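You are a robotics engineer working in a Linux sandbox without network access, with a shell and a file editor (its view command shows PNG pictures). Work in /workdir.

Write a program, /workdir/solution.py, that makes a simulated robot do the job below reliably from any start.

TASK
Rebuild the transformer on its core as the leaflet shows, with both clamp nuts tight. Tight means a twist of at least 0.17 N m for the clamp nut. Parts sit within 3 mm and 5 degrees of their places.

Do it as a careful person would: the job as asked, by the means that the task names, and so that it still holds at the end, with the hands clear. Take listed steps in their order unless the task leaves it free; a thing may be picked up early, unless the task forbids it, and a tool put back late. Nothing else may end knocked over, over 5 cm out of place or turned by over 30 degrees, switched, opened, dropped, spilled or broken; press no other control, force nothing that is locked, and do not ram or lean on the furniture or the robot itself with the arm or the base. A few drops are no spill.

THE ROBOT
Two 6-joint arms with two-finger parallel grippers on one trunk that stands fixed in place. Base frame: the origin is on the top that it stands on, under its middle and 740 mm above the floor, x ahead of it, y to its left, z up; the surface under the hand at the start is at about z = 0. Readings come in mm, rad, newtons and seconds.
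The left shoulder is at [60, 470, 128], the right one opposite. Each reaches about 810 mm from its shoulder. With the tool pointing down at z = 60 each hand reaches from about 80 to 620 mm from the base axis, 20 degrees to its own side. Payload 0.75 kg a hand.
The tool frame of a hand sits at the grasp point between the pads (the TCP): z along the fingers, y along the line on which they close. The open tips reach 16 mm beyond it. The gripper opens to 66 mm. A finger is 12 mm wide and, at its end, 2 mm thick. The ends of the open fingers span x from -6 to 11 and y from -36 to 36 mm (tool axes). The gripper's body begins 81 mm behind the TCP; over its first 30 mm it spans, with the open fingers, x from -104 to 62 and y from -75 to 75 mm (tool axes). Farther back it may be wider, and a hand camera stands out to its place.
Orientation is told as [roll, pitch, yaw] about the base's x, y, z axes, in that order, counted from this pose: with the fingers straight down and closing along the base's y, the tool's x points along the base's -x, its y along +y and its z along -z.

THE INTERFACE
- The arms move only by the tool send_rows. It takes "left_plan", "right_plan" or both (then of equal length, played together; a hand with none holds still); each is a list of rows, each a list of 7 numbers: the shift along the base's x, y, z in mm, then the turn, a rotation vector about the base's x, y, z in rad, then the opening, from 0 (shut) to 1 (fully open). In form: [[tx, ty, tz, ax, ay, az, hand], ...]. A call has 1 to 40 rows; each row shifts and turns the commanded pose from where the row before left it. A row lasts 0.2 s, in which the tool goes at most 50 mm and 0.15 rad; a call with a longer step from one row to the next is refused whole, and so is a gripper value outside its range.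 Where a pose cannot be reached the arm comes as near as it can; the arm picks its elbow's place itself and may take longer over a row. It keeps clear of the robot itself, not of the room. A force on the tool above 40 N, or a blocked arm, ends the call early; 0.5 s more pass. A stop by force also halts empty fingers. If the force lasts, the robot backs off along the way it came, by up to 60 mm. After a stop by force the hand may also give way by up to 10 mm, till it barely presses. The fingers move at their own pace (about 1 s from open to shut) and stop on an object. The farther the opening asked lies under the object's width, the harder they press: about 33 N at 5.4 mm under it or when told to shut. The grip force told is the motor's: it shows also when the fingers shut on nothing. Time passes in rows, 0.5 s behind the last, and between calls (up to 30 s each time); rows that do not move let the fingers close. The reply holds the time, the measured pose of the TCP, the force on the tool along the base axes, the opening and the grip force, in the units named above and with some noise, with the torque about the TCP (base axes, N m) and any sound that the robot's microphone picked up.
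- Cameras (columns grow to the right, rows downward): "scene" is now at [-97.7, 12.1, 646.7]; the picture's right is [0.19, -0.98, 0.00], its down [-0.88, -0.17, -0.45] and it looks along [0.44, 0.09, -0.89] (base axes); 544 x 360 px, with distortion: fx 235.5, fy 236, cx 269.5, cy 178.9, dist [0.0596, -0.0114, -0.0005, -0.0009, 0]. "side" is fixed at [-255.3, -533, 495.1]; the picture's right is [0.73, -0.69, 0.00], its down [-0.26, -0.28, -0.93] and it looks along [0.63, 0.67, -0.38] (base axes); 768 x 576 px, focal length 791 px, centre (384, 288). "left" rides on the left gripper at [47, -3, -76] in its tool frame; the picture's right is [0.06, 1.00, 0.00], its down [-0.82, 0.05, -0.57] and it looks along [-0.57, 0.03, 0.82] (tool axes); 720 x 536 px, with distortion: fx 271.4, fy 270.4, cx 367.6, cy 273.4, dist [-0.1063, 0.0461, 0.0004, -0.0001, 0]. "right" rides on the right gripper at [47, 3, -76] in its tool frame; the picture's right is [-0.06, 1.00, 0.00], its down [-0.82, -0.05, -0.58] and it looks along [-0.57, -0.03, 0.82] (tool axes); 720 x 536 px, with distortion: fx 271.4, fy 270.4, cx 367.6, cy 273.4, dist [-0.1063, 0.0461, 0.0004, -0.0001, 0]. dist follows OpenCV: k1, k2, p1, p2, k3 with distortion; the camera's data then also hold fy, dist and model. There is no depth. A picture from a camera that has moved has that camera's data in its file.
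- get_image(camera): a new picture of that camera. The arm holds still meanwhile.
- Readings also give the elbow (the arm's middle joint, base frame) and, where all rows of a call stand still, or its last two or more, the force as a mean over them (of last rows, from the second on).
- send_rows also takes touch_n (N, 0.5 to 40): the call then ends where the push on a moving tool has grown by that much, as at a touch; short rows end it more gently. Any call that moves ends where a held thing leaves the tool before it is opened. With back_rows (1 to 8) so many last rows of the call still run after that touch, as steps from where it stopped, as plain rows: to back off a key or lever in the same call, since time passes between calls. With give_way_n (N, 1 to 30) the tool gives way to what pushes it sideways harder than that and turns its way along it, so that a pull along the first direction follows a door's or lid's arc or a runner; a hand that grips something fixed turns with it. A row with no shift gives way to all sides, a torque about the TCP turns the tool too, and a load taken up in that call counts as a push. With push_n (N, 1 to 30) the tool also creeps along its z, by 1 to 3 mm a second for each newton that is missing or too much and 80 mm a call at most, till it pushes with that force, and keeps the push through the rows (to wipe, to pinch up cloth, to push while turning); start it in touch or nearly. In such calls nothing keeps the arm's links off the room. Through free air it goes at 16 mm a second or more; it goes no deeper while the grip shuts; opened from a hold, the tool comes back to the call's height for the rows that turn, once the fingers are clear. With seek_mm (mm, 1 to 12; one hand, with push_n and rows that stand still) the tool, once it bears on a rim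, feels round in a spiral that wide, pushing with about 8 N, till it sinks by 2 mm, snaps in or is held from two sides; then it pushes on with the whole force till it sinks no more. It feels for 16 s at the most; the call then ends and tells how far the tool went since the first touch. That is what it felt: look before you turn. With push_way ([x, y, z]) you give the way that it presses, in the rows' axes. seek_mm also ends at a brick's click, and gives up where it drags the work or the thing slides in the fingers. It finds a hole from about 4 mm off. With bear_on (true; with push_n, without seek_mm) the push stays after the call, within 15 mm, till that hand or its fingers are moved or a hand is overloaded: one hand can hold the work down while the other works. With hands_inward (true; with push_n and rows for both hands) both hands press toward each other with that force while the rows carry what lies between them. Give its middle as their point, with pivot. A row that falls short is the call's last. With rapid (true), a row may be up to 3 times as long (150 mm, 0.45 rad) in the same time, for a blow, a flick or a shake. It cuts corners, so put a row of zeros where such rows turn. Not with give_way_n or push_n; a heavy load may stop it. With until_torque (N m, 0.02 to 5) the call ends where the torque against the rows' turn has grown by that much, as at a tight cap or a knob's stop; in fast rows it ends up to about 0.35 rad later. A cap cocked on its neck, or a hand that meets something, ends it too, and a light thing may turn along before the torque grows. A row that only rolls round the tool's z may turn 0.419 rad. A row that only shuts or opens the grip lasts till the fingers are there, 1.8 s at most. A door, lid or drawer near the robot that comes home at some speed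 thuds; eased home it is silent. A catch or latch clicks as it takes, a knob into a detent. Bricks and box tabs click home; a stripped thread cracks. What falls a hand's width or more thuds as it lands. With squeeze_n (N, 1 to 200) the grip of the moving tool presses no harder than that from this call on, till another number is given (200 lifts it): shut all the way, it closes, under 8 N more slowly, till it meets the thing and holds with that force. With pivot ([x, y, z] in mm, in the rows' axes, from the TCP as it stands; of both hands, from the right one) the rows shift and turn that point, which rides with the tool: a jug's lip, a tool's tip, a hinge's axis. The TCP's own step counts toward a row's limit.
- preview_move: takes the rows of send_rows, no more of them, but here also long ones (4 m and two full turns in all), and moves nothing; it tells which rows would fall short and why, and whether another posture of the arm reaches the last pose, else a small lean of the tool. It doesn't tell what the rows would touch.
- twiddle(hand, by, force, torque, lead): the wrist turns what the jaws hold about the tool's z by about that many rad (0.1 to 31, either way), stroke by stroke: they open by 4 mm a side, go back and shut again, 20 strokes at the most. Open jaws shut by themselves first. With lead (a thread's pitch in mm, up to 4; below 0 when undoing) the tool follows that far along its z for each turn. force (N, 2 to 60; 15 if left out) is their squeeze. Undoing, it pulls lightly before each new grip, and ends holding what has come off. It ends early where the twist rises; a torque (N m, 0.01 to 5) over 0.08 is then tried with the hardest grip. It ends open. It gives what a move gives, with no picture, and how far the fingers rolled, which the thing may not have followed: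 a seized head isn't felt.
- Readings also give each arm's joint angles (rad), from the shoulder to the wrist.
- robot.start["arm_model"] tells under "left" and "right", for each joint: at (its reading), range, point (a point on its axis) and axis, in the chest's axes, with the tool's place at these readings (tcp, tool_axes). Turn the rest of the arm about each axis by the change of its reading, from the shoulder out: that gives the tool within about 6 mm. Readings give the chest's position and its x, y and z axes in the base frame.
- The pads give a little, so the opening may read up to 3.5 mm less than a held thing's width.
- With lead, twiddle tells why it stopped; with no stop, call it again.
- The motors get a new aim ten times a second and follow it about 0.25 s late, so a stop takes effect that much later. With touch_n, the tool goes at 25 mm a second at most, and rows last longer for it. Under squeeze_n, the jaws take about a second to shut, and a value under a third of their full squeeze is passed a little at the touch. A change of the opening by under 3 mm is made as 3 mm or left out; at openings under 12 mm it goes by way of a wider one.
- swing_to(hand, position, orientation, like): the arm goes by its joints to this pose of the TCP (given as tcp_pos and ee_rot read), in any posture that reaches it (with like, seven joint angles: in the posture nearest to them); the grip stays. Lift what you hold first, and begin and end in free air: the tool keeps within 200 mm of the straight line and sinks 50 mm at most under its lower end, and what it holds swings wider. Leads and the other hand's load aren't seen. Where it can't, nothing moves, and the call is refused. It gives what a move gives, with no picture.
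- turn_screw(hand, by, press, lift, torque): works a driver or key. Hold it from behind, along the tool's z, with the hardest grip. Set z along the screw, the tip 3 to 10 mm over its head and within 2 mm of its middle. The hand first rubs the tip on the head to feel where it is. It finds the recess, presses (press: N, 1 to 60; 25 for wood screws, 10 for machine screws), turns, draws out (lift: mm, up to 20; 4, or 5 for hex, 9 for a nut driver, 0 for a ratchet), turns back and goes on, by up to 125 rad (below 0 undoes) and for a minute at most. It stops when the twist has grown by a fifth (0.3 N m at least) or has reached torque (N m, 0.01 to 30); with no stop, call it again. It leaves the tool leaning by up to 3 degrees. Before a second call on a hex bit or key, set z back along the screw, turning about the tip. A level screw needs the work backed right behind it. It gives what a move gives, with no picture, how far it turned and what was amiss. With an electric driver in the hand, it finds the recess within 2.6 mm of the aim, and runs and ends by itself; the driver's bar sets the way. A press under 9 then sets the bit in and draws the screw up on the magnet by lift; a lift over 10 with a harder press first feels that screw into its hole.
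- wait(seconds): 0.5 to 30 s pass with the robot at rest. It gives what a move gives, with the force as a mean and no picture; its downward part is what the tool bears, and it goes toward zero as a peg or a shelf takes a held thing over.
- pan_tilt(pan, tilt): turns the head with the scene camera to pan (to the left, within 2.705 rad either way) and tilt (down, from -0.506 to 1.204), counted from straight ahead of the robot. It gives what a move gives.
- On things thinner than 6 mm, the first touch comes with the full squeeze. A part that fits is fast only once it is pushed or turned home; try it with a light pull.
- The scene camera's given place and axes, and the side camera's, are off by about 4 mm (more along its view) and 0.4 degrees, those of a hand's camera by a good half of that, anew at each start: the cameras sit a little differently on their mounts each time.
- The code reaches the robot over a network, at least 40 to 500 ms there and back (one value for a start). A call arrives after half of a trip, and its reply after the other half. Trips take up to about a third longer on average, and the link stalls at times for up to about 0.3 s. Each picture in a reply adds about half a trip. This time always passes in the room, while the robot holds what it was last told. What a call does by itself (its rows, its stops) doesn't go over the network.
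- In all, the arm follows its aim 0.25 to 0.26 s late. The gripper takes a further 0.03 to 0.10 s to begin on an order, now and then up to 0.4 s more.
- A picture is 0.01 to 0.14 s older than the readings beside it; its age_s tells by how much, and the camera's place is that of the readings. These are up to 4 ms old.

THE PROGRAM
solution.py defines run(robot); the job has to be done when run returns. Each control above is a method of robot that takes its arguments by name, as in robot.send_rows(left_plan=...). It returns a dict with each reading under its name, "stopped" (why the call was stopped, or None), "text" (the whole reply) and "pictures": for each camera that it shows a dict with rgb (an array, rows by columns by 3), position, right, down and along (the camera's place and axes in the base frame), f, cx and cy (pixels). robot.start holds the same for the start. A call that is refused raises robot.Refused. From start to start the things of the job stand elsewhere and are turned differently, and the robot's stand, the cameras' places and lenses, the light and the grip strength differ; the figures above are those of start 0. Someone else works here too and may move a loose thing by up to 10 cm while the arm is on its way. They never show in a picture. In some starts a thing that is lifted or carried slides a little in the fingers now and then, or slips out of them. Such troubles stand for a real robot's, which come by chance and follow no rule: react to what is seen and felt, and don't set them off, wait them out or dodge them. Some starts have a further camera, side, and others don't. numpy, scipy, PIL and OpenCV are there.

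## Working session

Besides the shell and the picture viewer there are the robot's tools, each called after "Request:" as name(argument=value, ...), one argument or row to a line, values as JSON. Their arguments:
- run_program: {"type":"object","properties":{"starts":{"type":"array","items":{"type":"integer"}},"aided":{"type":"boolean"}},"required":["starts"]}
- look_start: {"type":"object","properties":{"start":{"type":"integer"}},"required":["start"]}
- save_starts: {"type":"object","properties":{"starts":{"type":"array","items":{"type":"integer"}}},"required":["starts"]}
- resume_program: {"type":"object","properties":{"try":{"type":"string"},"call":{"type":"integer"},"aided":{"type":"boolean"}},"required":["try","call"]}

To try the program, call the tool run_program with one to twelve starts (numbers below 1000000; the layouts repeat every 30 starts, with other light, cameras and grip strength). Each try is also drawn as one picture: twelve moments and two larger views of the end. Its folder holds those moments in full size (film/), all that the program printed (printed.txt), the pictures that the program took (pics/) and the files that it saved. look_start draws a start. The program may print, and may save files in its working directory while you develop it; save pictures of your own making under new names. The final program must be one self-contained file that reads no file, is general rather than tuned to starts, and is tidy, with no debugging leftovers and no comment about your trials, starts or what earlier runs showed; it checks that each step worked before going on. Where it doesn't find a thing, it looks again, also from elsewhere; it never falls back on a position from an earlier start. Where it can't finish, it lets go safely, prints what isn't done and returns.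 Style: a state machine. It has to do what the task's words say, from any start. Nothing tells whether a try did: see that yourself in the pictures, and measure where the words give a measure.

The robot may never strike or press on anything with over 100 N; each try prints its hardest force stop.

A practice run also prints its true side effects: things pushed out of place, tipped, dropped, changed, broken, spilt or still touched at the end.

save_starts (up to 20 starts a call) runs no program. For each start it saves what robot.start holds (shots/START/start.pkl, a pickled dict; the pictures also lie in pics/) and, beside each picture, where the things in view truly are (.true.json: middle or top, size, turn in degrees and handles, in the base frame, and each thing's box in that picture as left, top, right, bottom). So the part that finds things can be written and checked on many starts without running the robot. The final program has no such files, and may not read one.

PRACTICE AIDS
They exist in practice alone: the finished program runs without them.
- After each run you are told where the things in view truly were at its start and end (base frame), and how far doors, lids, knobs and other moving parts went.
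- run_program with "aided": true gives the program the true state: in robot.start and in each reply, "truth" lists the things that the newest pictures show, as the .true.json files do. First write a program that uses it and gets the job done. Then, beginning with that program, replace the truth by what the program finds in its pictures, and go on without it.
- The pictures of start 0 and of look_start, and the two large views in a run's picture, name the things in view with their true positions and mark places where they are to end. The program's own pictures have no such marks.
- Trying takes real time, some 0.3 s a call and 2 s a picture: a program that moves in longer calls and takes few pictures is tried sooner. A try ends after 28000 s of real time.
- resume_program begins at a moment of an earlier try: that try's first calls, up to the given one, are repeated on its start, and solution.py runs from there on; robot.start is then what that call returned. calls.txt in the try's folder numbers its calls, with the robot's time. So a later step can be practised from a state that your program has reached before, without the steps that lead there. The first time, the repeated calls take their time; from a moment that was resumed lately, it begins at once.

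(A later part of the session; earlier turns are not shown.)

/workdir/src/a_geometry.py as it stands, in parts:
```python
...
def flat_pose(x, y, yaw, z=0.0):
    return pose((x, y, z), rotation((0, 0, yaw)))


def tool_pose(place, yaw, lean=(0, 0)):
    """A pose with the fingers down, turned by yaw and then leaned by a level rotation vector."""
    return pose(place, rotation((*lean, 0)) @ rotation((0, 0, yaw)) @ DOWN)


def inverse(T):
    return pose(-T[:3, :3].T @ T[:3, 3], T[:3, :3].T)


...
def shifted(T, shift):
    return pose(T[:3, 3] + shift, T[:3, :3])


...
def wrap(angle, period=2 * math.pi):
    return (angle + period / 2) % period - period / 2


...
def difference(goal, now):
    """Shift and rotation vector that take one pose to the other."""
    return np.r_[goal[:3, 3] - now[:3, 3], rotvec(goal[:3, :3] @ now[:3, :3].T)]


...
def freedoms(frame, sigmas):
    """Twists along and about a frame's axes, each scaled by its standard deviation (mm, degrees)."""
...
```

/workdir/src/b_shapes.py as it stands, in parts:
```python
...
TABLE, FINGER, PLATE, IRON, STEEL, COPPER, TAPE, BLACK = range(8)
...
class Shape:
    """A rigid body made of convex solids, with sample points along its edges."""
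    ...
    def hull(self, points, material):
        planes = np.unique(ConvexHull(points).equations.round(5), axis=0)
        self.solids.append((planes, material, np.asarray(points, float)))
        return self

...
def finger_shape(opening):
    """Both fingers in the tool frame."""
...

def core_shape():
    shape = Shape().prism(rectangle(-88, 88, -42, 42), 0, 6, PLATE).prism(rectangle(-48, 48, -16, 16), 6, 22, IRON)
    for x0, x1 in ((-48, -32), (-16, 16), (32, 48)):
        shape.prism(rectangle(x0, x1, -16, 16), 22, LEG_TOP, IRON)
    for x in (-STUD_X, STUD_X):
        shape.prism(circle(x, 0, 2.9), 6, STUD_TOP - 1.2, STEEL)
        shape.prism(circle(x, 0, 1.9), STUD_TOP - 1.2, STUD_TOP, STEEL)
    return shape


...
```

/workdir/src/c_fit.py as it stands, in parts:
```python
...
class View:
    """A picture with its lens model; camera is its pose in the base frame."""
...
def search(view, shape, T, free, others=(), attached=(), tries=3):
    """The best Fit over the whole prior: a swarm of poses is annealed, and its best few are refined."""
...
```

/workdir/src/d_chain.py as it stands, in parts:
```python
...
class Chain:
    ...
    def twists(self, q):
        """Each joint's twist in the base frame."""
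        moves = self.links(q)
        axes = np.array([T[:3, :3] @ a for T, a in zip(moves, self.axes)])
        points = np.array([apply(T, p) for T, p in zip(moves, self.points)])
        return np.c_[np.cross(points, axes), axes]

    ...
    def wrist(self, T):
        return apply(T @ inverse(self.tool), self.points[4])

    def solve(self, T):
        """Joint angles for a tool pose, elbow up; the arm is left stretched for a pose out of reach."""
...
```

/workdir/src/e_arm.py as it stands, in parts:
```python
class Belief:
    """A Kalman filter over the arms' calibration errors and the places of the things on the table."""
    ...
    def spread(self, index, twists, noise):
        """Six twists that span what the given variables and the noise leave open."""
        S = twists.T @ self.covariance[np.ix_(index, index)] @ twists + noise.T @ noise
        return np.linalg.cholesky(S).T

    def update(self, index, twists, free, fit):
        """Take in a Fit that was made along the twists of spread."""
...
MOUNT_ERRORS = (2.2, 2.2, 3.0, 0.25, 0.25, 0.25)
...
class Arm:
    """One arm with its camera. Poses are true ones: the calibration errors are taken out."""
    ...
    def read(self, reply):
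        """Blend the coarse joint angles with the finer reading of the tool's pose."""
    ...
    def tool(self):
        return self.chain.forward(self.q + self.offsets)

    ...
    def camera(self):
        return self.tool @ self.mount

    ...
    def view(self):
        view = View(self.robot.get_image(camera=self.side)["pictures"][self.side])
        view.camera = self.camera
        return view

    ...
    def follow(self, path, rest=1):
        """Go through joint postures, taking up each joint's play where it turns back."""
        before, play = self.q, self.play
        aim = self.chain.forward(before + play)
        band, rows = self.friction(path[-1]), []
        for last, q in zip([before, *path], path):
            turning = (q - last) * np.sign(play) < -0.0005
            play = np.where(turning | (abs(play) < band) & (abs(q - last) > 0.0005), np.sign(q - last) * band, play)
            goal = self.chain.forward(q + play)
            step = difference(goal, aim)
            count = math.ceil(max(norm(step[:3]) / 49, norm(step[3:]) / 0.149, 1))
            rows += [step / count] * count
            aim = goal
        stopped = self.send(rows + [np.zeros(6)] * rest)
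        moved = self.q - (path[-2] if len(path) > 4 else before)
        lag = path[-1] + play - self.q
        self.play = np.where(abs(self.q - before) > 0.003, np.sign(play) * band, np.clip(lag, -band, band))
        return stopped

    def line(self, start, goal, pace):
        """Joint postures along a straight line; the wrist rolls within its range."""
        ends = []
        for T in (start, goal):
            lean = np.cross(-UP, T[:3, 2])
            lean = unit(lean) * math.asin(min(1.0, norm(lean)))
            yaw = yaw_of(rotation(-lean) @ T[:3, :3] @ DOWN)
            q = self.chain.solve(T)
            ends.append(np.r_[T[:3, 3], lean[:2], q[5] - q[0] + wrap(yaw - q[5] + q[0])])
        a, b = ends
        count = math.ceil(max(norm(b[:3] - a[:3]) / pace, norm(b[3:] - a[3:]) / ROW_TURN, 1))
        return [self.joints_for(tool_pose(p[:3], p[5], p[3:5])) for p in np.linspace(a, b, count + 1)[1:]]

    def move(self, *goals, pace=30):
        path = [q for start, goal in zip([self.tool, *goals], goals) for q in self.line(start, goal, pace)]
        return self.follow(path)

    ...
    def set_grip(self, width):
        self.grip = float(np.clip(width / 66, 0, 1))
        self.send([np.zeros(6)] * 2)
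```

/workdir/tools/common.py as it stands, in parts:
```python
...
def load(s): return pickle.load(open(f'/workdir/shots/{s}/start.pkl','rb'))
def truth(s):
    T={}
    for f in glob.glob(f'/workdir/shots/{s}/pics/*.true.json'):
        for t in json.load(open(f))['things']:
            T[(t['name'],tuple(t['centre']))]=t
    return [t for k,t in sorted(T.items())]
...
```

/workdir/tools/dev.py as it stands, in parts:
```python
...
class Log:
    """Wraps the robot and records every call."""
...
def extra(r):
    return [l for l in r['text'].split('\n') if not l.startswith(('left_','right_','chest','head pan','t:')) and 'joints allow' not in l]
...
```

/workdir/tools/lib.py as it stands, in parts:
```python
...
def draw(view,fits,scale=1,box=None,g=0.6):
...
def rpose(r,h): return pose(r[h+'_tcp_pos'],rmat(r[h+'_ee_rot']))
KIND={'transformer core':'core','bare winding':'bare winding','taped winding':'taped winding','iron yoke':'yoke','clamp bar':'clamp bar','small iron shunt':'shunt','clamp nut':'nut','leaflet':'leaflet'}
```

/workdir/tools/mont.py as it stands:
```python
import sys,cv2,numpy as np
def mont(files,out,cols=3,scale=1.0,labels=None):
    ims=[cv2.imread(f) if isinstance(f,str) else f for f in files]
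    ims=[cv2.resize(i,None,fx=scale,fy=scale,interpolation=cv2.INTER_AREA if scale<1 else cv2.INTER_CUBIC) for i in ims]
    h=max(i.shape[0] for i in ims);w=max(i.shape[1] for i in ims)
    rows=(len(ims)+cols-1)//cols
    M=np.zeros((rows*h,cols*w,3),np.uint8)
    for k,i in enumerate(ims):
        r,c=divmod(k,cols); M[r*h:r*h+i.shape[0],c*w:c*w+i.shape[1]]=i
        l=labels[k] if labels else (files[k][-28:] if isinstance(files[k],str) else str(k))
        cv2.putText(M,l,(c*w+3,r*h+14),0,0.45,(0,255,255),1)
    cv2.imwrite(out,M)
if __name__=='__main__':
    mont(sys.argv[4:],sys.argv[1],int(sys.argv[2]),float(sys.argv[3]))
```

```bash
cd /workdir && python3 - <<'E'
p='src/e_arm.py';s=open(p).read()
s=s.replace('''            q = self.chain.solve(T)
            ends.append(np.r_[T[:3, 3], lean[:2], q[5] - q[0] + wrap(yaw - q[5] + q[0])])
''','''            x, y, _ = self.chain.wrist(T) - self.chain.shoulder
            ends.append(np.r_[T[:3, 3], lean[:2], math.atan2(y, x) + wrap(yaw - math.atan2(y, x))])
''')
s=s.replace("        moved = self.q - (path[-2] if len(path) > 4 else before)\n","")
open(p,'w').write(s)
p='src/b_shapes.py';s=open(p).read()
s=s.replace('''def core_shape():''','''def finger_edges():
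    """Those edges of the wide open fingers that stand out in the hand's camera."""
    shape = Shape(1.5)
    for side in (1, -1):
        corners = np.array([(6.15, 33.38, 17.73), (-2.23, 33.38, 17.73), (6.15, 41.21, 17.73),
                            (-28, 40.82, -50), (20, 56, -38), (20, 40.82, -38)]) * (1, side, 1)
        near, far, outer, far_root, outer_root, _ = corners
        shape.hull(corners, BLACK)
        facing = (0.7, 0, -0.7)
        for a, b, share in ((far, far_root, 0.7), (outer, outer_root, 0.55), (near, far, 1)):
            shape.line(a, a + share * (b - a), facing, facing, mark=1)
    return shape


def core_shape():''')
open(p,'w').write(s)
E
cat > tools/t13.py <<'E'
from lib import *
np.set_printoptions(suppress=True,linewidth=200,precision=2)
F=finger_edges();o=[];fs=[]
for s in range(20):
    st=load(s);B=Belief()
    class R: start=st
    for h in('left','right'):
        a=Arm(R,h,B);v=View(st['pictures'][h]);v.camera=a.camera
        fr=freedoms(a.camera,MOUNT_ERRORS);f=search(v,F,a.tool,fr);o.append([f.score,f.count,(f.outline.sign!=0).mean(),*f.amounts[:3]*MOUNT_ERRORS[:3],*np.sqrt(np.diag(np.linalg.inv(f.information)))[:3]*MOUNT_ERRORS[:3]]);fs.append((v,f));v.distances=None
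o=np.array(o);print(o[np.argsort(o[:,0])[:8]]);print(o.mean(0),o.std(0))
k=np.argsort(o[:,0]);mont([draw(fs[i][0],[fs[i][1]],500,'auto') for i in(k[0],k[1],k[2],k[20])],'view/m1.png',2,1)
E
python3 tools/t13.py
```

```text
[[ 0.71 49.6   1.   -0.29  0.53 -0.71  0.46  0.5   0.55]
 [ 0.76 49.6   1.   -1.72 -0.37 -3.08  0.44  0.46  0.55]
 [ 0.77 49.6   1.   -0.97  1.92 -1.04  0.45  0.46  0.52]
 [ 0.79 49.6   1.    0.8   0.04 -1.03  0.45  0.46  0.53]
 [ 0.8  49.6   1.   -1.35  1.19 -5.28  0.42  0.41  0.48]
 [ 0.82 49.6   1.   -0.64 -2.82  0.09  0.45  0.47  0.53]
 [ 0.83 49.6   1.    1.76  1.04 -1.03  0.44  0.44  0.51]
 [ 0.83 49.6   1.    2.16 -0.03  3.69  0.46  0.49  0.57]]
[ 0.89 49.6   1.    0.09  0.23  0.19  0.45  0.45  0.53] [0.06 0.   0.   1.44 1.55 2.35 0.01 0.02 0.02]
```

View /workdir/view/m1.png

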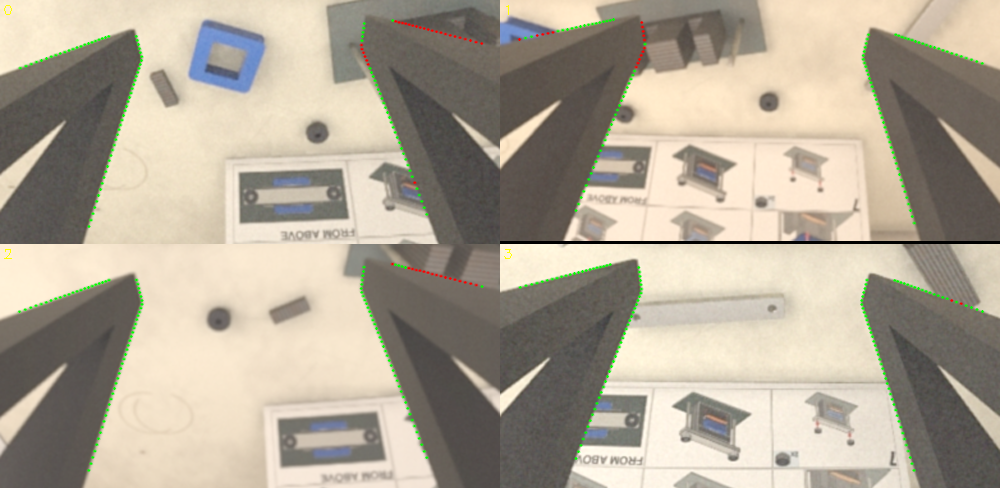

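```bash
cd /workdir && cat > tools/t14.py <<'E'
from lib import *
for s in range(30):
    T=truth(s);o=[]
    for t in T:
        if t['name']=='leaflet':continue
        c=np.array(t['centre'][:2]);d=[norm(c-(60,y)) for y in(470,-470)]
        o.append((KIND[t['name']][:4]+('r' if 'bar' in t['name'][-3:] else ''),d))
    core=[d for k,d in o if k=='core'][0];b=int(np.argmin(core))
    print(s,'LR'[b],'core %d/%d'%tuple(core),' '.join('%s:%d'%(k,d[b])+('(%d)'%d[1-b] if d[b]>580 else '') for k,d in o if k!='core'))
E
python3 tools/t14.py
```

```text
0 L core 562/572 bare:262 clamr:557 nut:587(433) nut:781(462) yoke:398 shun:401 shun:717(503) tape:485
1 L core 361/643 bare:444 clamr:617(648) nut:597(448) nut:598(562) yoke:463 shun:716(466) shun:765(529) tape:646(357)
2 L core 527/527 bare:304 clamr:584(656) nut:604(400) nut:386 yoke:402 shun:780(327) shun:805(530) tape:680(410)
3 L core 507/548 bare:437 clamr:590(623) nut:463 nut:404 yoke:653(676) shun:748(295) shun:712(560) tape:701(459)
4 L core 292/656 bare:356 clamr:521 nut:752(421) nut:433 yoke:463 shun:557 shun:595(465) tape:667(349)
5 L core 562/587 bare:436 clamr:534 nut:439 nut:797(425) yoke:330 shun:615(429) shun:828(341) tape:590(393)
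6 L core 225/790 bare:313 clamr:748(353) nut:586(354) nut:456 yoke:537 shun:498 shun:727(255) tape:600(495)
7 L core 532/615 bare:374 clamr:520 nut:667(533) nut:645(638) yoke:656(479) shun:421 shun:769(445) tape:569
8 L core 521/595 bare:371 clamr:594(663) nut:635(488) nut:722(542) yoke:340 shun:430 shun:600(466) tape:602(390)
9 L core 569/654 bare:343 clamr:570 nut:382 nut:659(506) yoke:546 shun:459 shun:760(508) tape:658(428)
10 L core 451/601 bare:285 clamr:501 nut:368 nut:620(374) yoke:284 shun:690(406) shun:766(382) tape:608(445)
11 L core 455/524 bare:356 clamr:554 nut:622(536) nut:801(438) yoke:259 shun:644(369) shun:464 tape:689(403)
12 L core 561/620 bare:441 clamr:407 nut:565 nut:709(626) yoke:529 shun:650(427) shun:800(479) tape:724(490)
13 L core 320/682 bare:407 clamr:556 nut:440 nut:693(490) yoke:602(388) shun:474 shun:752(354) tape:820(435)
14 L core 522/572 bare:398 clamr:425 nut:542 nut:647(400) yoke:256 shun:418 shun:714(319) tape:746(388)
15 R core 577/383 bare:791(345) clamr:709(471) nut:519 nut:592(578) yoke:626(346) shun:638(399) shun:336 tape:570
16 R core 635/362 bare:703(452) clamr:564 nut:555 nut:492 yoke:834(323) shun:419 shun:471 tape:603(656)
17 L core 540/587 bare:358 clamr:496 nut:443 nut:591(641) yoke:645(366) shun:763(350) shun:722(547) tape:714(452)
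18 L core 532/609 bare:443 clamr:527 nut:452 nut:763(528) yoke:427 shun:755(320) shun:615(443) tape:692(471)
19 L core 404/578 bare:274 clamr:503 nut:721(323) nut:524 yoke:333 shun:777(413) shun:726(548) tape:634(599)
20 L core 430/556 bare:273 clamr:586(573) nut:363 nut:371 yoke:208 shun:572 shun:537 tape:637(414)
21 R core 564/521 bare:664(431) clamr:627(573) nut:502 nut:457 yoke:429 shun:335 shun:554 tape:442
22 L core 498/569 bare:323 clamr:625(568) nut:629(332) nut:436 yoke:283 shun:523 shun:673(425) tape:745(321)
23 R core 527/497 bare:810(293) clamr:648(539) nut:359 nut:825(529) yoke:683(413) shun:305 shun:520 tape:438
24 L core 427/717 bare:256 clamr:683(506) nut:541 nut:549 yoke:495 shun:650(362) shun:857(341) tape:659(410)
25 L core 478/535 bare:600(844) clamr:577 nut:688(505) nut:669(593) yoke:363 shun:603(379) shun:571 tape:765(466)
26 R core 717/356 bare:646(461) clamr:717(561) nut:516 nut:779(428) yoke:753(349) shun:603(405) shun:521 tape:543
27 R core 575/530 bare:703(550) clamr:769(290) nut:336 nut:843(436) yoke:539 shun:383 shun:634(611) tape:537
28 L core 505/620 bare:560 clamr:396 nut:616(478) nut:402 yoke:318 shun:629(389) shun:546 tape:771(488)
29 L core 574/601 bare:287 clamr:489 nut:698(392) nut:696(518) yoke:419 shun:472 shun:569 tape:769(482)
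```

```bash
cd /workdir && cat > tools/exp.py <<'E'
from lib import *
np.set_printoptions(suppress=True,linewidth=200,precision=2)
K=np.array([1,1,1,57.3,57.3,57.3])
class Thing:
    def __init__(s,kind,B,place):
        s.kind,s.shape,s.B=kind,SHAPES[kind],B;s.index=B.add(place,(6,6,0.1));s.seat=None
    @property
    def pose(s): return flat_pose(*s.B.mean[s.index])
TIP={'bare winding':5,'taped winding':5,'shunt':2.5,'yoke':4,'clamp bar':2.5,'nut':3}
class X:
    def __init__(s,robot):
        s.r=robot=Log(robot);s.B=B=Belief();s.arms={h:Arm(robot,h,B) for h in('left','right')};rng=np.random.default_rng(0);s.n=0
        s.things=[Thing(KIND[t['name']],B,np.r_[t['centre'][:2],rad(t['yaw'])]+rng.normal(size=3)*[3,3,0.04]) for t in robot.start['truth'] if t['name']!='leaflet']
        s.core=s.get('core')[0];s.held=None
        for h,a in s.arms.items():
            v=View(robot.start['pictures'][h]);v.camera=a.camera;s.fingers(a,v)
    def get(s,k): return [t for t in s.things if t.kind==k]
    def save(s,v,fits,tag):
        s.n+=1;cv2.imwrite('v%03d_%s.png'%(s.n,tag),draw(v,fits))
    def fingers(s,a,v):
        tw=-freedoms(v.camera,MOUNT_ERRORS);idx=a.index[6:];free=s.B.spread(idx,tw,freedoms(v.camera,(0.3,0.3,0.3,0.05,0.05,0.05)))
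        f=search(v,finger_edges(),a.tool,free)
        if f.score>0.7:s.B.update(idx,tw,free,f)
        print('fingers',a.side,round(f.score,2),s.B.mean[idx]*MOUNT_ERRORS)
    def others(s,a,but):
        o=[(finger_shape(a.opening),a.tool)]
        if s.held and s.held[0] is not but:o.append((s.held[0].shape,a.tool@s.held[1]))
        return o+[(t.shape,t.pose) for t in s.things if t is not but and t.seat is None and not(s.held and s.held[0] is t)]
    def sight(s,a,v,t):
        T=t.pose;tw=np.vstack([-a.chain.twists(a.q+a.offsets),-freedoms(v.camera,MOUNT_ERRORS),freedoms(pose(T[:3,3]),(1,1,0,0,0,57.2958))]);idx=np.r_[a.index,t.index]
        free=s.B.spread(idx,tw,freedoms(v.camera,PICTURE_NOISE))
        att=[(p.shape,p.seat) for p in s.things if p.seat is not None] if t is s.core else []
        f=search(v,t.shape,T,free,s.others(a,t),att);seen=inverse(v.camera)@f.pose
        d=difference(f.pose,T)*K
        if f.score>0.5:s.B.update(idx,tw,free,f)
        s.save(v,[f],t.kind.replace(' ',''));v.camera=a.camera
        L=a.camera@seen;print(s.n,'sight',t.kind,'score %.2f n %d chi %.1f'%(f.score,f.count,f.amounts@f.amounts),'innov',d,'resid',difference(L,t.pose)*K)
        return L
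    def inhand(s,a,v):
        t,P=s.held;T=a.tool@P
        free=freedoms(T,(1.5,0.8,1.5,1,2,1) if t.kind!='nut' else (1.5,0.8,1.5,1,2,0))
        o=s.others(a,t)+[(p.shape,s.core.pose@p.seat) for p in s.things if p.seat is not None]
        f=search(v,t.shape,T,free,o);s.save(v,[f],'hand')
        print(s.n,'inhand',t.kind,'score %.2f n %d'%(f.score,f.count),f.amounts*((1.5,0.8,1.5,1,2,1)[:len(free)]))
        if f.score>0.4:s.held=(t,inverse(a.tool)@f.pose)
    def go(s,a,*goals,tol=None):
        st=a.move(*goals);e=difference(goals[-1],a.tool)*K;o=[e]
        if tol:
            for k in range(5):
                if norm(e[:3])<tol and norm(e[3:])<tol:break
                a.move(goals[-1]);e=difference(goals[-1],a.tool)*K;o.append(e)
        print('  go',goals[-1][:3,3].round(0),st or '',extra(a.reply) or '',*[x.round(1) for x in o],'F',a.reply[a.side+'_force'])
    def travel(s,a,T,z=185,tol=None):
        up=lambda P:pose((*P[:2,3],max(z,P[2,3])),P[:3,:3])
        s.go(a,up(a.tool),up(T),T,tol=tol)
    def roll(s,a,T): return a.chain.solve(T)[5]
    def calibrate(s,a):
        c=s.core.pose[:3,3];d=c-a.chain.shoulder;az=math.atan2(d[1],d[0])
        for turn,back,z in((0,50,175),(1.6,30,160),(-1.6,30,160),(0,130,150)):
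            p=c-back*np.array([math.cos(az),math.sin(az),0])+z*UP
            s.travel(a,tool_pose(p,az+turn),z=160);s.sight(a,a.view(),s.core)
        print('offsets',a.offsets*1e3,np.sqrt(np.diag(s.B.covariance))[a.index[:6]]*1e3,'mount',s.B.mean[a.index[6:]]*MOUNT_ERRORS)
    def pick(s,a,t):
        G=[tool_pose((0,0,17.7+TIP[t.kind]),y) for y in(0,np.pi)]
        if t.kind=='nut':G=[tool_pose((0,0,17.7+TIP[t.kind]),y) for y in np.arange(8)*np.pi/4]
        G=min(G,key=lambda g:abs(s.roll(a,t.pose@g)))
        s.travel(a,shifted(t.pose@G,60*UP));L=s.sight(a,a.view(),t)
        s.go(a,shifted(L@G,24*UP));L=s.sight(a,a.view(),t)
        s.go(a,shifted(L@G,10*UP));s.go(a,L@G,tol=0.7)
        v=a.view();L=s.sight(a,v,t);P=inverse(a.tool)@L;print('grasp error',difference(P,inverse(G))*K)
        a.set_grip(0);print('closed',a.opening,a.reply[a.side+'_finger_force'],extra(a.reply))
        s.held=(t,inverse(G));s.inhand(a,a.view())
        s.go(a,shifted(a.tool,40*UP),tol=1);s.inhand(a,a.view());print('opening',a.opening)
    def hover(s,a,seat,entry):
        t=s.held[0]
        seat=min((seat@flat_pose(0,0,y) for y in((0,np.pi) if t.kind!='nut' else np.arange(8)*np.pi/4)),key=lambda S:abs(s.roll(a,s.core.pose@S@inverse(s.held[1]))))
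        at=lambda L,z:L@pose((*seat[:2,3],z),seat[:3,:3])@inverse(s.held[1])
        s.travel(a,at(s.core.pose,entry+28),z=160)
        for gap in(14,7,3,None):
            v=a.view();L=s.sight(a,v,s.core);s.inhand(a,v)
            print('   part vs seat',difference(inverse(L)@a.tool@s.held[1],seat)*K)
            if gap:s.go(a,at(L,entry+gap))
        return seat,L,at
    def place(s,a,seat,entry):
        t=s.held[0];seat,L,at=s.hover(a,seat,entry);z=entry+3
        while z>seat[2,3]-0.5:
            z=max(z-(3 if z>entry-6 else 8),seat[2,3]-0.5);s.go(a,at(L,z))
        v=a.view();L=s.sight(a,v,s.core);s.inhand(a,v);print('   part vs seat',difference(inverse(L)@a.tool@s.held[1],seat)*K)
        a.set_grip(min(66,a.opening+12));s.held=None;t.seat=seat
        s.go(a,pose((*a.tool[:2,3],150),a.tool[:3,:3]));a.set_grip(66)
E
cat > solution.py <<'E'
import sys; sys.path.insert(0,'/workdir/tools')
from exp import *
def run(robot):
    x=X(robot);a=x.arms['left'];x.go(x.arms['right'],tool_pose((280,-450,230),0))
    x.calibrate(a)
    x.pick(a,x.get('bare winding')[0]);x.place(a,flat_pose(0,0,0,22),70)
    x.pick(a,x.get('yoke')[0]);x.place(a,flat_pose(0,0,0,70),70)
    x.pick(a,x.get('clamp bar')[0]);x.place(a,flat_pose(0,0,0,86),106)
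    n=min(x.get('nut'),key=lambda t:norm(t.pose[:3,3]-a.chain.shoulder))
    x.pick(a,n);seat,L,at=x.hover(a,flat_pose(68,0,0,96),106)
    for z in(107,105,103,101):x.go(a,at(L,z))
    a.view()
E
```

```text
(no output)
```

Request:
run_program(
  starts=[10],
  aided=true,
)

```text
start 10: the program ran to its end; ended at 190 s after 141 calls; force stops 0; side effects: tf nut0 is still touched; picture: runs/007_start10/film.png
truly, at the start (base frame, mm): transformer core middle [294.0, 84.0, 53.0], turned 37.0 degrees; bare winding middle [223.0, 236.0, 10.0], turned -5.0 degrees; taped winding middle [295.0, -91.0, 10.0], turned 11.0 degrees; iron yoke middle [45.0, 186.0, 8.0], turned -180.0 degrees; clamp bar middle [111.0, -29.0, 5.0], turned -105.0 degrees; small iron shunt middle [330.0, -166.0, 5.0], turned -40.0 degrees; small iron shunt middle [362.0, -235.0, 5.0], turned -124.0 degrees; clamp nut middle [99.0, 104.0, 7.0], turned 61.0 degrees; clamp nut middle [217.0, -130.0, 7.0], turned -150.0 degrees; leaflet middle [564.0, 74.0, 133.0], turned -87.0 degrees
truly, at the end (base frame, mm): transformer core middle [294.0, 84.0, 53.0], turned 37.0 degrees; bare winding middle [294.0, 83.0, 33.0], turned -143.0 degrees; taped winding middle [295.0, -91.0, 10.0], turned 11.0 degrees; iron yoke middle [294.0, 84.0, 79.0], turned -143.0 degrees; clamp bar middle [294.0, 85.0, 92.0], turned -143.0 degrees; small iron shunt middle [330.0, -166.0, 5.0], turned -40.0 degrees; small iron shunt middle [362.0, -235.0, 5.0], turned -124.0 degrees; clamp nut middle [348.0, 125.0, 110.0], turned 81.0 degrees; clamp nut middle [217.0, -130.0, 7.0], turned -150.0 degrees; leaflet middle [564.0, 74.0, 133.0], turned -87.0 degrees
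 [0.6, -2.8, 2.2]
51 sight nut score 0.46 n 74 chi 0.3 innov [-0.16  0.18  0.19 -0.02  0.    0.71] resid [-0.16  0.18  0.19 -0.02  0.    0.71]
  go [ 97. 106.  31.]   [ 0.3  0.3 -1.3 -0.1  0.2 -0.1] F [0.4, -0.6, 4.3]
  go [ 97. 106.  21.]   [-1.4  0.3 -0.4  0.2 -0.2 -0.1] [ 1.  -0.2  0.4 -0.1  0.2 -0.1] [-1.   1.6 -0.7  0.2 -0.1 -0. ] [ 1.8 -1.6  0.6 -0.1 -0.1 -0. ] [-1.1  0.2  0.8 -0.3  0.3  0.3] [-0.7  0.4  0.3  0.1  0.  -0.5] F [1.0, -8.8, -2.8]
52 sight nut score 0.41 n 78 chi 0.5 innov [-0.17  0.44  0.2  -0.02 -0.    1.5 ] resid [-0.17  0.44  0.2  -0.02 -0.    1.5 ]
grasp error [ 0.85 -0.46 -0.35 -0.03  0.12 -0.33]
closed 22.9 28.0 []
53 inhand nut score 0.46 n 55 [ 0.3   0.61  0.25 -0.59  0.38]
  go [ 97. 106.  61.]   [-0.1  1.7  0.7 -0.2  0.  -0.2] [ 0.3 -0.9  0.5  0.1  0.1  0.2] [ 0.2  0.1 -0.1  0.2  0.1  0.2] F [-0.5, 6.4, -0.6]
54 inhand nut score 0.53 n 55 [ 0.08  0.08  0.31 -0.14  0.11]
opening 22.9
  go [347. 124. 154.]   [ 0.6  0.5  5.2 -0.5 -0.4  0.2] F [-1.3, 1.5, 1.4]
55 sight core score 0.70 n 334 chi 1.1 innov [ 0.07 -0.19  0.4  -0.07 -0.04 -0.04] resid [ 0.06 -0.18  0.37 -0.05 -0.03 -0.04]
56 inhand nut score 0.53 n 54 [ 0.08 -0.14 -0.11  0.04 -0.07]
   part vs seat [-0.54  0.19 32.33  0.8  -0.05 -0.12]
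  go [346. 124. 141.]   [ 0.5  1.8 -1.5  0.2 -0.2  0.1] F [7.1, -9.0, 0.9]
57 sight core score 0.69 n 345 chi 1.1 innov [ 0.   -0.39  0.44 -0.07 -0.01 -0.  ] resid [ 0.01 -0.32  0.41 -0.06 -0.01 -0.  ]
58 inhand nut score 0.55 n 54 [ 0.06 -0.09  0.05 -0.02 -0.22]
   part vs seat [-1.39 -1.01 25.45  0.14  0.1  -0.18]
  go [346. 124. 134.]   [ 0.3  0.  -0.2  0.3  0.2 -0.1] F [8.1, -8.5, 0.7]
59 sight core score 0.67 n 361 chi 0.5 innov [-0.09 -0.24  0.3  -0.04  0.01  0.  ] resid [-0.07 -0.19  0.28 -0.04  0.01  0.  ]
60 inhand nut score 0.60 n 54 [-0.1  -0.04 -0.04 -0.04 -0.12]
   part vs seat [-0.31 -0.08 17.23 -0.3  -0.07  0.11]
  go [346. 124. 129.]   [ 0.  -0.   1.5 -0.3 -0.1 -0.1] F [-1.3, 0.1, 1.9]
61 sight core score 0.67 n 365 chi 0.7 innov [ 0.06 -0.24  0.37 -0.05 -0.01  0.01] resid [ 0.06 -0.21  0.34 -0.05 -0.01  0.01]
62 inhand nut score 0.62 n 54 [ 0.14 -0.01  0.02 -0.19  0.11]
   part vs seat [ 0.05  0.31 11.44  0.09 -0.13  0.12]
  go [346. 124. 128.]   [ 0.6 -0.6  0.3 -0.2 -0.  -0.1] F [0.9, -0.9, 2.5]
  go [346. 124. 126.]   [ 0.6 -0.8  0.1  0.  -0.3 -0.1] F [-0.1, -1.8, 6.3]
  go [346. 124. 124.]   [ 0.7 -0.8 -1.8 -0.2  0.  -0.1] F [-0.2, 1.1, 9.9]
  go [346. 124. 122.]   [ 0.4 -0.5 -3.4  0.1 -0.1  0.3] F [-4.5, 3.3, 14.4]
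```

```bash
cd /workdir && cut -c1-230 runs/007_start10/printed.txt | head -125
```

```text
fingers left 0.92 [ 0.88 -1.85 -4.49  0.04  0.04 -0.  ]
fingers right 0.93 [ 0.51 -0.78 -4.82  0.01  0.02  0.  ]
  go [ 280. -450.  230.]   [ 1.1 -0.4 -1.4 -0.1  0.1 -0.1] F [5.0, 0.6, 3.2]
  go [268. 126. 175.]   [-0.5 -3.1  0.1  0.  -1.4 -0.2] F [6.0, -8.7, 0.9]
1 sight core score 0.68 n 595 chi 0.4 innov [-5.84  0.56 -1.28  0.11  1.38 -0.55] resid [-0.01  0.02  0.03  0.01  0.   -0.01]
  go [279. 109. 160.]   [ 2.   3.3  1.7 -1.8  0.3  0.3] F [-2.6, 5.3, -1.7]
2 sight core score 0.73 n 623 chi 3.7 innov [-0.28 -0.08 -0.53 -0.44  0.27 -0.21] resid [-0.02  0.04 -0.16 -0.02  0.02 -0.04]
  go [279. 109. 160.]   [ 0.6 -4.6 -2.9 -2.1 -1.3 -0.5] F [0.9, -0.3, -1.1]
3 sight core score 0.70 n 591 chi 3.6 innov [-0.26 -0.12  0.04  0.13 -0.27  0.14] resid [-0.17 -0.11  0.01  0.   -0.01  0.06]
  go [227. 195. 150.]   [ 1.1  3.3 -1.4 -1.6  0.5  0.1] F [0.9, -0.9, 3.5]
4 sight core score 0.74 n 764 chi 2.2 innov [ 1.14 -0.64  0.54 -0.18 -0.11  0.02] resid [ 0.41 -0.57  0.28 -0.1  -0.06  0.01]
offsets [  5.29  -2.59   1.   -21.41  -6.12  -1.45] [11.68  5.67  7.93  1.73  3.67  8.13] mount [ 1.05 -2.48 -5.16 -0.2  -0.02 -0.02]
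  go [223. 234.  83.]   [-0.3 -3.1 -0.8 -0.8  0.3  0. ] F [0.4, -0.1, 2.8]
5 sight bare winding score 0.66 n 228 chi 1.0 innov [ 0.92  2.89 -0.55 -0.01  0.02 -1.39] resid [-0.04 -0.01 -0.24 -0.    0.03  0.  ]
  go [224. 236.  46.]   [ 0.1  1.  -1.3 -0.   0.3 -0.1] F [0.8, -0.6, 3.8]
6 sight bare winding score 0.64 n 238 chi 0.5 innov [ 0.2  -0.07 -0.26  0.01  0.01 -0.14] resid [ 0.06 -0.03 -0.18  0.    0.01 -0.01]
  go [225. 236.  33.]   [ 0.  -1.2  0.4  0.3 -0.3  0.4] F [0.9, -0.4, 3.8]
  go [225. 236.  23.]   [ 0.2  0.9 -0.5  0.   0.3 -0.2] [ 0.9 -1.4  1.6 -0.5 -0.3 -0.2] [-0.7  0.  -0.3  0.1  0.2  0. ] [-0.2  1.2 -2.  -0.  -0.1 -0.1] [ 0.3 -0.2  1.4  0.1  0.1  0.3] [ 0.1  0.8  0.1  0.1 -0.   0.1] F [0.9, -0.4, 
7 sight bare winding score 0.58 n 236 chi 1.0 innov [ 0.26  0.08 -0.4   0.    0.02  0.03] resid [ 0.13  0.06 -0.31  0.01  0.01  0.01]
grasp error [-0.25  0.94 -0.05 -0.07 -0.01 -0.1 ]
closed 57.5 28.4 []
8 inhand bare winding score 0.55 n 223 [ 0.    0.07 -0.24  0.01  0.12 -0.13]
  go [225. 235.  63.]   [ 0.5 -1.5  3.8 -0.3 -0.3 -0.1] [-0.7  0.2 -0.7 -0.1 -0.2  0.2] [ 0.3 -0.4 -0.3  0.1  0.1  0.1] F [5.5, -6.8, -3.3]
9 inhand bare winding score 0.55 n 223 [ 0.21 -0.04 -0.33 -0.06 -0.27  0.19]
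opening 57.5
  go [294.  84. 121.]   [-1.3  2.4  5.9 -1.7 -2.1  0.1] F [0.3, -0.7, 1.5]
10 sight core score 0.68 n 345 chi 0.8 innov [ 0.55  0.39 -0.06  0.09 -0.1  -0.02] resid [ 0.28  0.22 -0.05  0.04 -0.06 -0.01]
11 inhand bare winding score 0.56 n 223 [-0.07 -0.01  0.01  0.24 -0.66 -0.21]
   part vs seat [-1.07 -1.62 70.19  2.38  1.44 -0.3 ]
  go [294.  83. 107.]   [-0.3 -0.8 -0.  -0.  -0.5 -0.1] F [7.4, -9.7, -2.0]
12 sight core score 0.70 n 334 chi 3.2 innov [ 0.36  0.59  0.08 -0.06  0.06  0.02] resid [ 0.21  0.41  0.06 -0.01  0.02  0.01]
13 inhand bare winding score 0.58 n 224 [-0.01  0.03 -0.02  0.17  0.14  0.08]
   part vs seat [ 0.12  0.38 61.94  0.12  0.09  0.16]
  go [295.  84. 100.]   [ 0.4 -0.4  1.2 -0.1  0.2  0.2] F [-1.3, 2.7, -0.9]
14 sight core score 0.69 n 323 chi 1.3 innov [ 0.39  0.22 -0.03 -0.04  0.01  0.01] resid [ 0.29  0.17 -0.02 -0.02 -0.    0.01]
15 inhand bare winding score 0.58 n 223 [ 0.08  0.03 -0.07 -0.03 -0.06  0.  ]
   part vs seat [-0.06  0.77 53.84  0.03 -0.17 -0.2 ]
  go [295.  84.  96.]   [-0.3 -0.3 -0.8  0.1 -0.1 -0.3] F [-0.3, 0.2, 1.9]
16 sight core score 0.68 n 323 chi 1.0 innov [ 0.4  -0.11 -0.12 -0.04  0.01  0.02] resid [ 0.32 -0.09 -0.09 -0.03  0.    0.02]
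17 inhand bare winding score 0.58 n 224 [ 0.03 -0.05  0.03  0.07 -0.03 -0.01]
   part vs seat [ 0.45  0.33 51.87 -0.07  0.12  0.25]
  go [295.  83.  93.]   [ 1.2  0.5 -0.2 -0.1 -0.1  0.1] F [0.9, -1.0, 0.7]
  go [295.  83.  90.]   [-0.9 -0.2  1.1  0.1  0.1  0.3] F [0.7, -2.4, 1.2]
  go [295.  83.  87.]   [ 0.7 -0.1 -0.8 -0.1  0.2 -0.3] F [0.9, -0.5, 0.5]
  go [295.  83.  79.]   [-0.8 -0.5 -0.3  0.2  0.   0.2] F [0.6, -1.6, 1.8]
  go [295.  83.  71.]   [ 0.6 -0.4  0.6  0.   0.1 -0.3] F [1.5, -2.2, 0.0]
  go [295.  83.  63.]   [-0.2 -0.3 -0.4 -0.2 -0.2  0.2] F [-0.1, -1.0, 0.0]
  go [295.  83.  55.]   [-0.1  0.2 -0.6  0.1  0.1 -0.3] F [1.9, -1.4, 1.7]
  go [295.  83.  47.]   [ 0.7 -0.5  0.3 -0.1  0.2 -0. ] F [0.4, 1.4, 0.5]
  go [295.  83.  45.]   [-0.2  0.3 -1.  -0.  -0.3  0.4] F [-6.7, 10.2, 1.1]
18 sight core score 0.60 n 442 chi 3.2 innov [ 0.6   0.42 -0.18 -0.02  0.02  0.05] resid [ 0.48  0.34 -0.13 -0.01 -0.    0.04]
19 inhand bare winding score 0.42 n 75 [-0.24 -0.    0.07  0.06  0.84  0.32]
   part vs seat [-0.39 -0.46  0.67  0.14 -0.62 -0.1 ]
  go [295.  83. 150.]   [-0.4  2.2 -1.8  0.4  0.1 -0.3] F [1.2, -1.0, -4.4]
  go [ 41. 184.  82.]   [-0.6 -1.8 -4.6  0.2 -0.2  0.1] F [0.0, -0.9, 2.3]
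20 sight yoke score 0.46 n 169 chi 1.2 innov [ 4.95  2.48 -0.38  0.   -0.04  0.13] resid [ 4.95  2.48 -0.38  0.   -0.04  0.13]
  go [ 46. 187.  45.]   [ 0.2 -1.8 -0.2  0.2  0.1  0.2] F [-0.8, -3.0, 1.7]
21 sight yoke score 0.54 n 171 chi 1.8 innov [ 5.35  2.34 -0.48  0.01 -0.04  0.19] resid [ 0.11  0.02 -0.37  0.01 -0.04 -0.  ]
  go [ 46. 186.  31.]   [ 0.4  0.3 -1.3 -0.1  0.2  0.1] F [0.0, -1.6, 4.2]
  go [ 46. 186.  21.]   [-0.9 -0.2 -0.   0.2 -0.1 -0.2] [ 0.5  2.1 -0.2  0.1 -0.1 -0.3] [ 0.2 -0.1  0.5 -0.1  0.   0.5] F [-0.1, -7.2, -1.9]
22 sight yoke score 0.46 n 183 chi 2.1 innov [ 0.33  0.02 -0.63  0.01 -0.05  0.01] resid [ 0.33  0.02 -0.63  0.01 -0.05  0.01]
grasp error [ 0.38  0.16 -0.21 -0.06 -0.   -0.47]
closed 31.7 28.0 []
23 inhand yoke score 0.53 n 152 [-0.34  0.    0.31 -0.12 -0.31  0.6 ]
  go [ 45. 187.  60.]   [ 0.5  0.5  0.9 -0.8 -0.   0.2] [-1.6  0.2  0.4  0.1 -0.1 -0.6] [ 0.6 -0.  -1.2  0.   0.2  0.1] [ 0.6 -0.1  0.6  0.3 -0.1  0.2] F [0.3, -1.5, 0.3]
24 inhand yoke score 0.76 n 149 [-0.09  0.   -0.03 -0.04 -0.05 -0.01]
opening 31.7
  go [293.  82. 119.]   [ 0.2  2.3  9.2 -0.5 -0.4 -0.6] F [0.8, 0.1, -0.1]
25 sight core score 0.74 n 268 chi 0.4 innov [-0.12 -0.04 -0.08 -0.03  0.06 -0.02] resid [-0.1  -0.03 -0.07 -0.02  0.04 -0.01]
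26 inhand yoke score 0.78 n 160 [ 0.29  0.02 -0.03  0.01  0.41  0.03]
   part vs seat [-1.79 -1.52 18.9   0.65 -0.47  0.68]
  go [293.  83. 105.]   [ 1.9  0.3  0.6 -0.3  0.1  0.4] F [7.2, -11.3, -4.1]
27 sight core score 0.74 n 246 chi 0.3 innov [ 0.01  0.17  0.14  0.    0.01 -0.03] resid [ 0.01  0.15  0.12  0.    0.01 -0.03]
28 inhand yoke score 0.73 n 160 [-0.01  0.01  0.    0.03 -0.02  0.03]
   part vs seat [-1.78  0.88 13.18  0.14 -0.17 -0.35]
  go [293.  83.  99.]   [-0.  -1.2 -0.9  0.1 -0.  -0. ] F [-1.3, -0.3, -0.5]
29 sight core score 0.77 n 261 chi 0.4 innov [ 0.17  0.06  0.13 -0.01 -0.01 -0.04] resid [ 0.15  0.05  0.12 -0.01 -0.01 -0.04]
30 inhand yoke score 0.73 n 160 [-0.04 -0.01  0.04  0.01 -0.   -0.01]
   part vs seat [ 0.69  1.04  7.92 -0.05  0.1   0.03]
  go [293.  83.  95.]   [ 0.9  0.5 -0.1  0.3  0.  -0.1] F [0.2, -0.4, 0.2]
31 sight core score 0.76 n 247 chi 0.6 innov [ 0.23  0.08  0.11 -0.02 -0.02  0.05] resid [ 0.21  0.07  0.1  -0.02 -0.01  0.05]
32 inhand yoke score 0.74 n 160 [-0.03  0.    0.03 -0.01  0.09 -0.  ]
   part vs seat [-1.11  0.09  3.11 -0.21  0.03  0.03]
  go [293.  83.  91.]   [ 0.7 -0.2 -0.8 -0.1  0.1  0.7] F [0.6, -1.8, 4.5]
  go [293.  83.  91.]   [ 0.4  0.2 -1.3  0.2  0.  -0. ] F [1.1, -2.0, 8.2]
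33 sight core score 0.74 n 247 chi 0.4 innov [ 0.07  0.02  0.1  -0.05  0.01  0.01] resid [ 0.07  0.02  0.1  -0.04  0.01  0.01]
34 inhand yoke score 0.72 n 160 [-0.03 -0.03 -0.04 -0.03  0.02 -0.07]
   part vs seat [-0.36  0.02  0.78 -0.1   0.03 -0.04]
  go [293.  82. 150.]   [-1.8  0.7 -2.  -0.   0.  -0.5] F [0.2, -1.0, -4.1]
  go [104. -30.  80.]   [ 1.2 -2.5  5.2 -1.2  1.3  0.3] F [0.0, -1.3, 2.9]
35 sight clamp bar score 0.65 n 279 chi 7.8 innov [ 5.78  0.55 -1.23  0.1  -0.    3.09] resid [ 0.02  0.36 -0.98  0.08 -0.    0.  ]
  go [108. -29.  43.]   [-2.3 -1.7 -0.7 -0.1  0.2 -0.4] F [-0.2, -2.8, 3.3]
36 sight clamp bar score 0.58 n 259 chi 7.2 innov [ 0.39  1.12 -1.05  0.11 -0.02  0.07] resid [ 0.17  0.54 -0.83  0.11 -0.03  0.02]
  go [108. -28.  29.]   [ 1.1 -0.2 -0.4 -0.  -0.2  0. ] F [0.8, -0.1, 3.4]
  go [108. -28.  19.]   [ 0.2 -0.6  0.3 -0.2  0.1  0. ] [-0.7 -1.2  1.3 -0.1 -0.1  0. ] [-0.2  0.3 -0.4  0.2 -0.1  0. ] F [-0.2, 9.3, 0.5]
37 sight clamp bar score 0.61 n 245 chi 4.6 innov [-0.08  0.27 -0.92  0.11 -0.01  0.12] resid [-0.04  0.21 -0.72  0.09 -0.    0.06]
grasp error [ 0.02 -0.39  0.48 -0.03  0.19 -0.11]
closed 23.3 28.3 []
38 inhand clamp bar score 0.76 n 227 [ 0.13  0.02 -2.93 -0.09 -0.71 -0.13]
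  go [108. -28.  61.]   [ 2.   1.2  0.2  0.1  0.1 -0.1] [-0.9 -0.8  0.8 -0.3  0.   0.3] [ 0.8  0.5  0.1  0.1  0.1 -0.2] F [1.5, -10.9, -3.1]
39 inhand clamp bar score 0.65 n 228 [-0.07 -0.11 -0.13 -0.09 -0.38 -0.09]
opening 23.3
  go [290.  83. 157.]   [-3.5  3.7 -1.9  0.1 -1.8 -0.2] F [1.2, -1.2, 1.1]
40 sight core score 0.81 n 160 chi 0.2 innov [-0.19 -0.24  0.04 -0.03  0.03  0.  ] resid [-0.17 -0.21  0.04 -0.03  0.02  0.  ]
41 inhand clamp bar score 0.81 n 224 [0.12 0.14 0.59 0.03 0.9  0.08]
   part vs seat [ 0.01 -4.78 50.48  0.96  0.53  0.24]
  go [290.  83. 143.]   [ 2.5  1.2 -1.3 -0.   0.1  0.4] F [6.9, -10.1, 0.4]
42 sight core score 0.82 n 158 chi 0.0 innov [-0.03 -0.03  0.01 -0.    0.   -0.  ] resid [-0.02 -0.02  0.01 -0.    0.   -0.  ]
43 inhand clamp bar score 0.76 n 224 [ 0.   -0.02 -0.18  0.08 -0.14  0.03]
   part vs seat [-2.85  0.46 35.18 -0.12  0.08 -0.4 ]
  go [290.  83. 136.]   [-2.5 -1.4  0.7  0.2  0.1 -0.4] F [0.3, -0.7, 3.1]
44 sight core score 0.81 n 152 chi 0.1 innov [-0.17 -0.16  0.05 -0.03  0.03  0.  ] resid [-0.15 -0.15  0.05 -0.02  0.02  0.  ]
45 inhand clamp bar score 0.80 n 224 [-0.01  0.04  0.13 -0.01  0.13 -0.03]
   part vs seat [ 2.99 -0.55 26.35 -0.22 -0.16  0.35]
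  go [290.  83. 132.]   [ 2.2 -0.5  0.5 -0.1 -0.4  0.4] F [0.0, -0.3, 1.6]
46 sight core score 0.81 n 156 chi 0.1 innov [-0.01 -0.09  0.13 -0.01  0.    0.01] resid [-0.01 -0.08  0.11 -0.01  0.    0.01]
47 inhand clamp bar score 0.78 n 225 [-0.01 -0.06 -0.22  0.02 -0.18  0.  ]
   part vs seat [-1.66  1.98 22.17  0.29  0.44 -0.44]
  go [290.  83. 129.]   [ 1.4 -0.4  0.9 -0.4 -0.1 -0.1] F [-2.3, 2.6, 0.3]
  go [290.  83. 126.]   [-1.   0.4  0.2  0.2  0.2  0.2] F [0.4, -2.2, 3.6]
  go [290.  83. 123.]   [ 0.4  0.3 -1.8  0.1  0.1 -0.2] F [0.4, 0.3, 3.0]
  go [290.  83. 115.]   [ 0.6 -0.6 -0.1  0.2  0.  -0.1] F [-0.1, -0.3, 2.5]
  go [290.  83. 109.]   [-0.3 -0.6 -0.5  0.1 -0.1  0. ] F [0.7, -1.3, 4.2]
48 sight core score 0.74 n 223 chi 0.5 innov [ 0.16 -0.19  0.21 -0.04 -0.03 -0.01] resid [ 0.14 -0.17  0.19 -0.04 -0.02 -0.01]
49 inhand clamp bar score 0.86 n 213 [ 0.01  0.05  0.26 -0.    0.07 -0.02]
```

```bash
cd /workdir && tail -6 runs/007_start10/calls.txt | cut -c1-200; cat > solution.py <<'E'
import sys; sys.path.insert(0,'/workdir/tools')
from lib import *
def show(r):
    print(r['t'],r['left_tcp_pos'],r['left_ee_rot'],'F',r['left_force'],r['left_wrist_torque'],r['left_opening'],r['stopped'],extra(r))
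def nut(r):
    print([ (t['name'][:9],t['centre'],t['yaw'],t['tilt']) for t in r['truth'] if 'nut' in t['name'] or 'core' in t['name']])
def run(robot):
    robot=Log(robot);print(robot.start.keys())
    for k in range(8):
        r=robot.twiddle(hand='left',by=6.28,lead=1.0,torque=0.25);show(r)
        nut(robot.get_image(camera='left'))
E
```

```text
136 185.1 s get_image
137 187.0 s send_rows
138 188.1 s send_rows
139 189.1 s send_rows
140 190.2 s send_rows
141 190.3 s get_image
```

Request:
resume_program(
  try="007_start10",
  call=139,
  aided=true,
)

```text
start 10: the program ran to its end; ended at 515 s after 16 calls; force stops 0; side effects: tf clamp is still touched; picture: runs/008_start10/film.png
truly, at the start (base frame, mm): transformer core middle [294.0, 84.0, 53.0], turned 37.0 degrees; bare winding middle [223.0, 236.0, 10.0], turned -5.0 degrees; taped winding middle [295.0, -91.0, 10.0], turned 11.0 degrees; iron yoke middle [45.0, 186.0, 8.0], turned -180.0 degrees; clamp bar middle [111.0, -29.0, 5.0], turned -105.0 degrees; small iron shunt middle [330.0, -166.0, 5.0], turned -40.0 degrees; small iron shunt middle [362.0, -235.0, 5.0], turned -124.0 degrees; clamp nut middle [99.0, 104.0, 7.0], turned 61.0 degrees; clamp nut middle [217.0, -130.0, 7.0], turned -150.0 degrees; leaflet middle [564.0, 74.0, 133.0], turned -87.0 degrees
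truly, at the end (base frame, mm): transformer core middle [292.0, 89.0, 53.0], turned 41.0 degrees; bare winding middle [292.0, 88.0, 33.0], turned -139.0 degrees; taped winding middle [295.0, -91.0, 10.0], turned 11.0 degrees; iron yoke middle [293.0, 88.0, 79.0], turned -141.0 degrees; clamp bar middle [291.0, 88.0, 92.0], turned -138.0 degrees; small iron shunt middle [330.0, -166.0, 5.0], turned -40.0 degrees; small iron shunt middle [362.0, -235.0, 5.0], turned -124.0 degrees; clamp nut middle [343.0, 133.0, 106.0], turned -15.0 degrees; clamp nut middle [217.0, -130.0, 7.0], turned -150.0 degrees; leaflet middle [564.0, 74.0, 133.0], turned -87.0 degrees
.0, 84.0, 53.0], 37.0, 0), ('clamp nut', [348.0, 125.0, 109.0], 85.0, 0), ('clamp nut', [217.0, -130.0, 7.0], -150.0, 0)]
269.6 [344.6, 124.7, 117.7] [-0.014, -0.039, -2.946] F [-0.4, 0.2, 0.4] [-0.04, -0.04, -0.02] 65.5 None ['fingers rolled: 6.283', 'strokes: 3']
[('transform', [294.0, 84.0, 53.0], 37.0, 0), ('clamp nut', [348.0, 125.0, 108.0], 87.0, 0), ('clamp nut', [217.0, -130.0, 7.0], -150.0, 0)]
309.0 [347.1, 125.9, 113.6] [-0.019, -0.035, -2.916] F [1.1, -1.0, 0.4] [0.06, -0.02, -0.01] 65.9 None ['fingers rolled: 6.283', 'strokes: 3']
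[('transform', [294.0, 84.0, 53.0], 37.0, 0), ('clamp nut', [348.0, 125.0, 107.0], 91.0, 0), ('clamp nut', [217.0, -130.0, 7.0], -150.0, 0)]
343.9 [346.3, 125.7, 114.7] [-0.028, -0.039, -2.892] F [-2.3, 3.0, -0.6] [-0.12, -0.1, 0.03] 56.5 None ['fingers rolled: 6.283', 'strokes: 3']
[('transform', [294.0, 84.0, 53.0], 37.0, 0), ('clamp nut', [348.0, 125.0, 106.0], 95.0, 0), ('clamp nut', [217.0, -130.0, 7.0], -150.0, 0)]
428.9 [345.3, 122.7, 100.7] [-0.051, -0.033, -2.616] F [-0.2, 0.0, -0.9] [-0.03, 0.0, 0.0] 65.9 the twist at the wrist rose to the torque asked for ['fingers rolled: 2.827', 'strokes: 5', 'stopped: the twist at the wrist rose to the torque asked for']
[('transform', [294.0, 84.0, 53.0], 37.0, 0), ('clamp nut', [348.0, 125.0, 106.0], -25.0, 0), ('clamp nut', [217.0, -130.0, 7.0], -150.0, 0)]
442.6 [345.7, 123.6, 101.0] [-0.049, -0.042, -2.695] F [-0.3, -0.1, -0.8] [-0.01, -0.02, -0.03] 39.3 the twist at the wrist rose to the torque asked for ['fingers rolled: 0.0', 'strokes: 2', 'stopped: the twist at the wrist rose to the torque asked for']
[('transform', [294.0, 84.0, 53.0], 37.0, 0), ('clamp nut', [348.0, 125.0, 106.0], -25.0, 0), ('clamp nut', [217.0, -130.0, 7.0], -150.0, 0)]
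455.4 [348.0, 125.3, 101.1] [-0.046, -0.047, -2.738] F [-1.7, 1.5, -0.2] [0.01, -0.07, 0.04] 41.4 the twist at the wrist rose to the torque asked for ['fingers rolled: 0.052', 'strokes: 2', 'stopped: the twist at the wrist rose to the torque asked for']
[('transform', [294.0, 84.0, 53.0], 37.0, 0), ('clamp nut', [348.0, 125.0, 106.0], -25.0, 0), ('clamp nut', [217.0, -130.0, 7.0], -150.0, 0)]
514.5 [367.9, 130.5, 104.9] [-0.007, 0.04, -0.225] F [-0.2, 0.1, -0.6] [0.04, -0.05, 0.0] 0.0 the grip shut on nothing ['fingers rolled: 0.716', 'strokes: 2', 'stopped: the grip shut on nothing']
[('transform', [292.0, 89.0, 53.0], 41.0, 0), ('clamp nut', [343.0, 133.0, 106.0], -15.0, 0), ('clamp nut', [217.0, -130.0, 7.0], -150.0, 0)]
```

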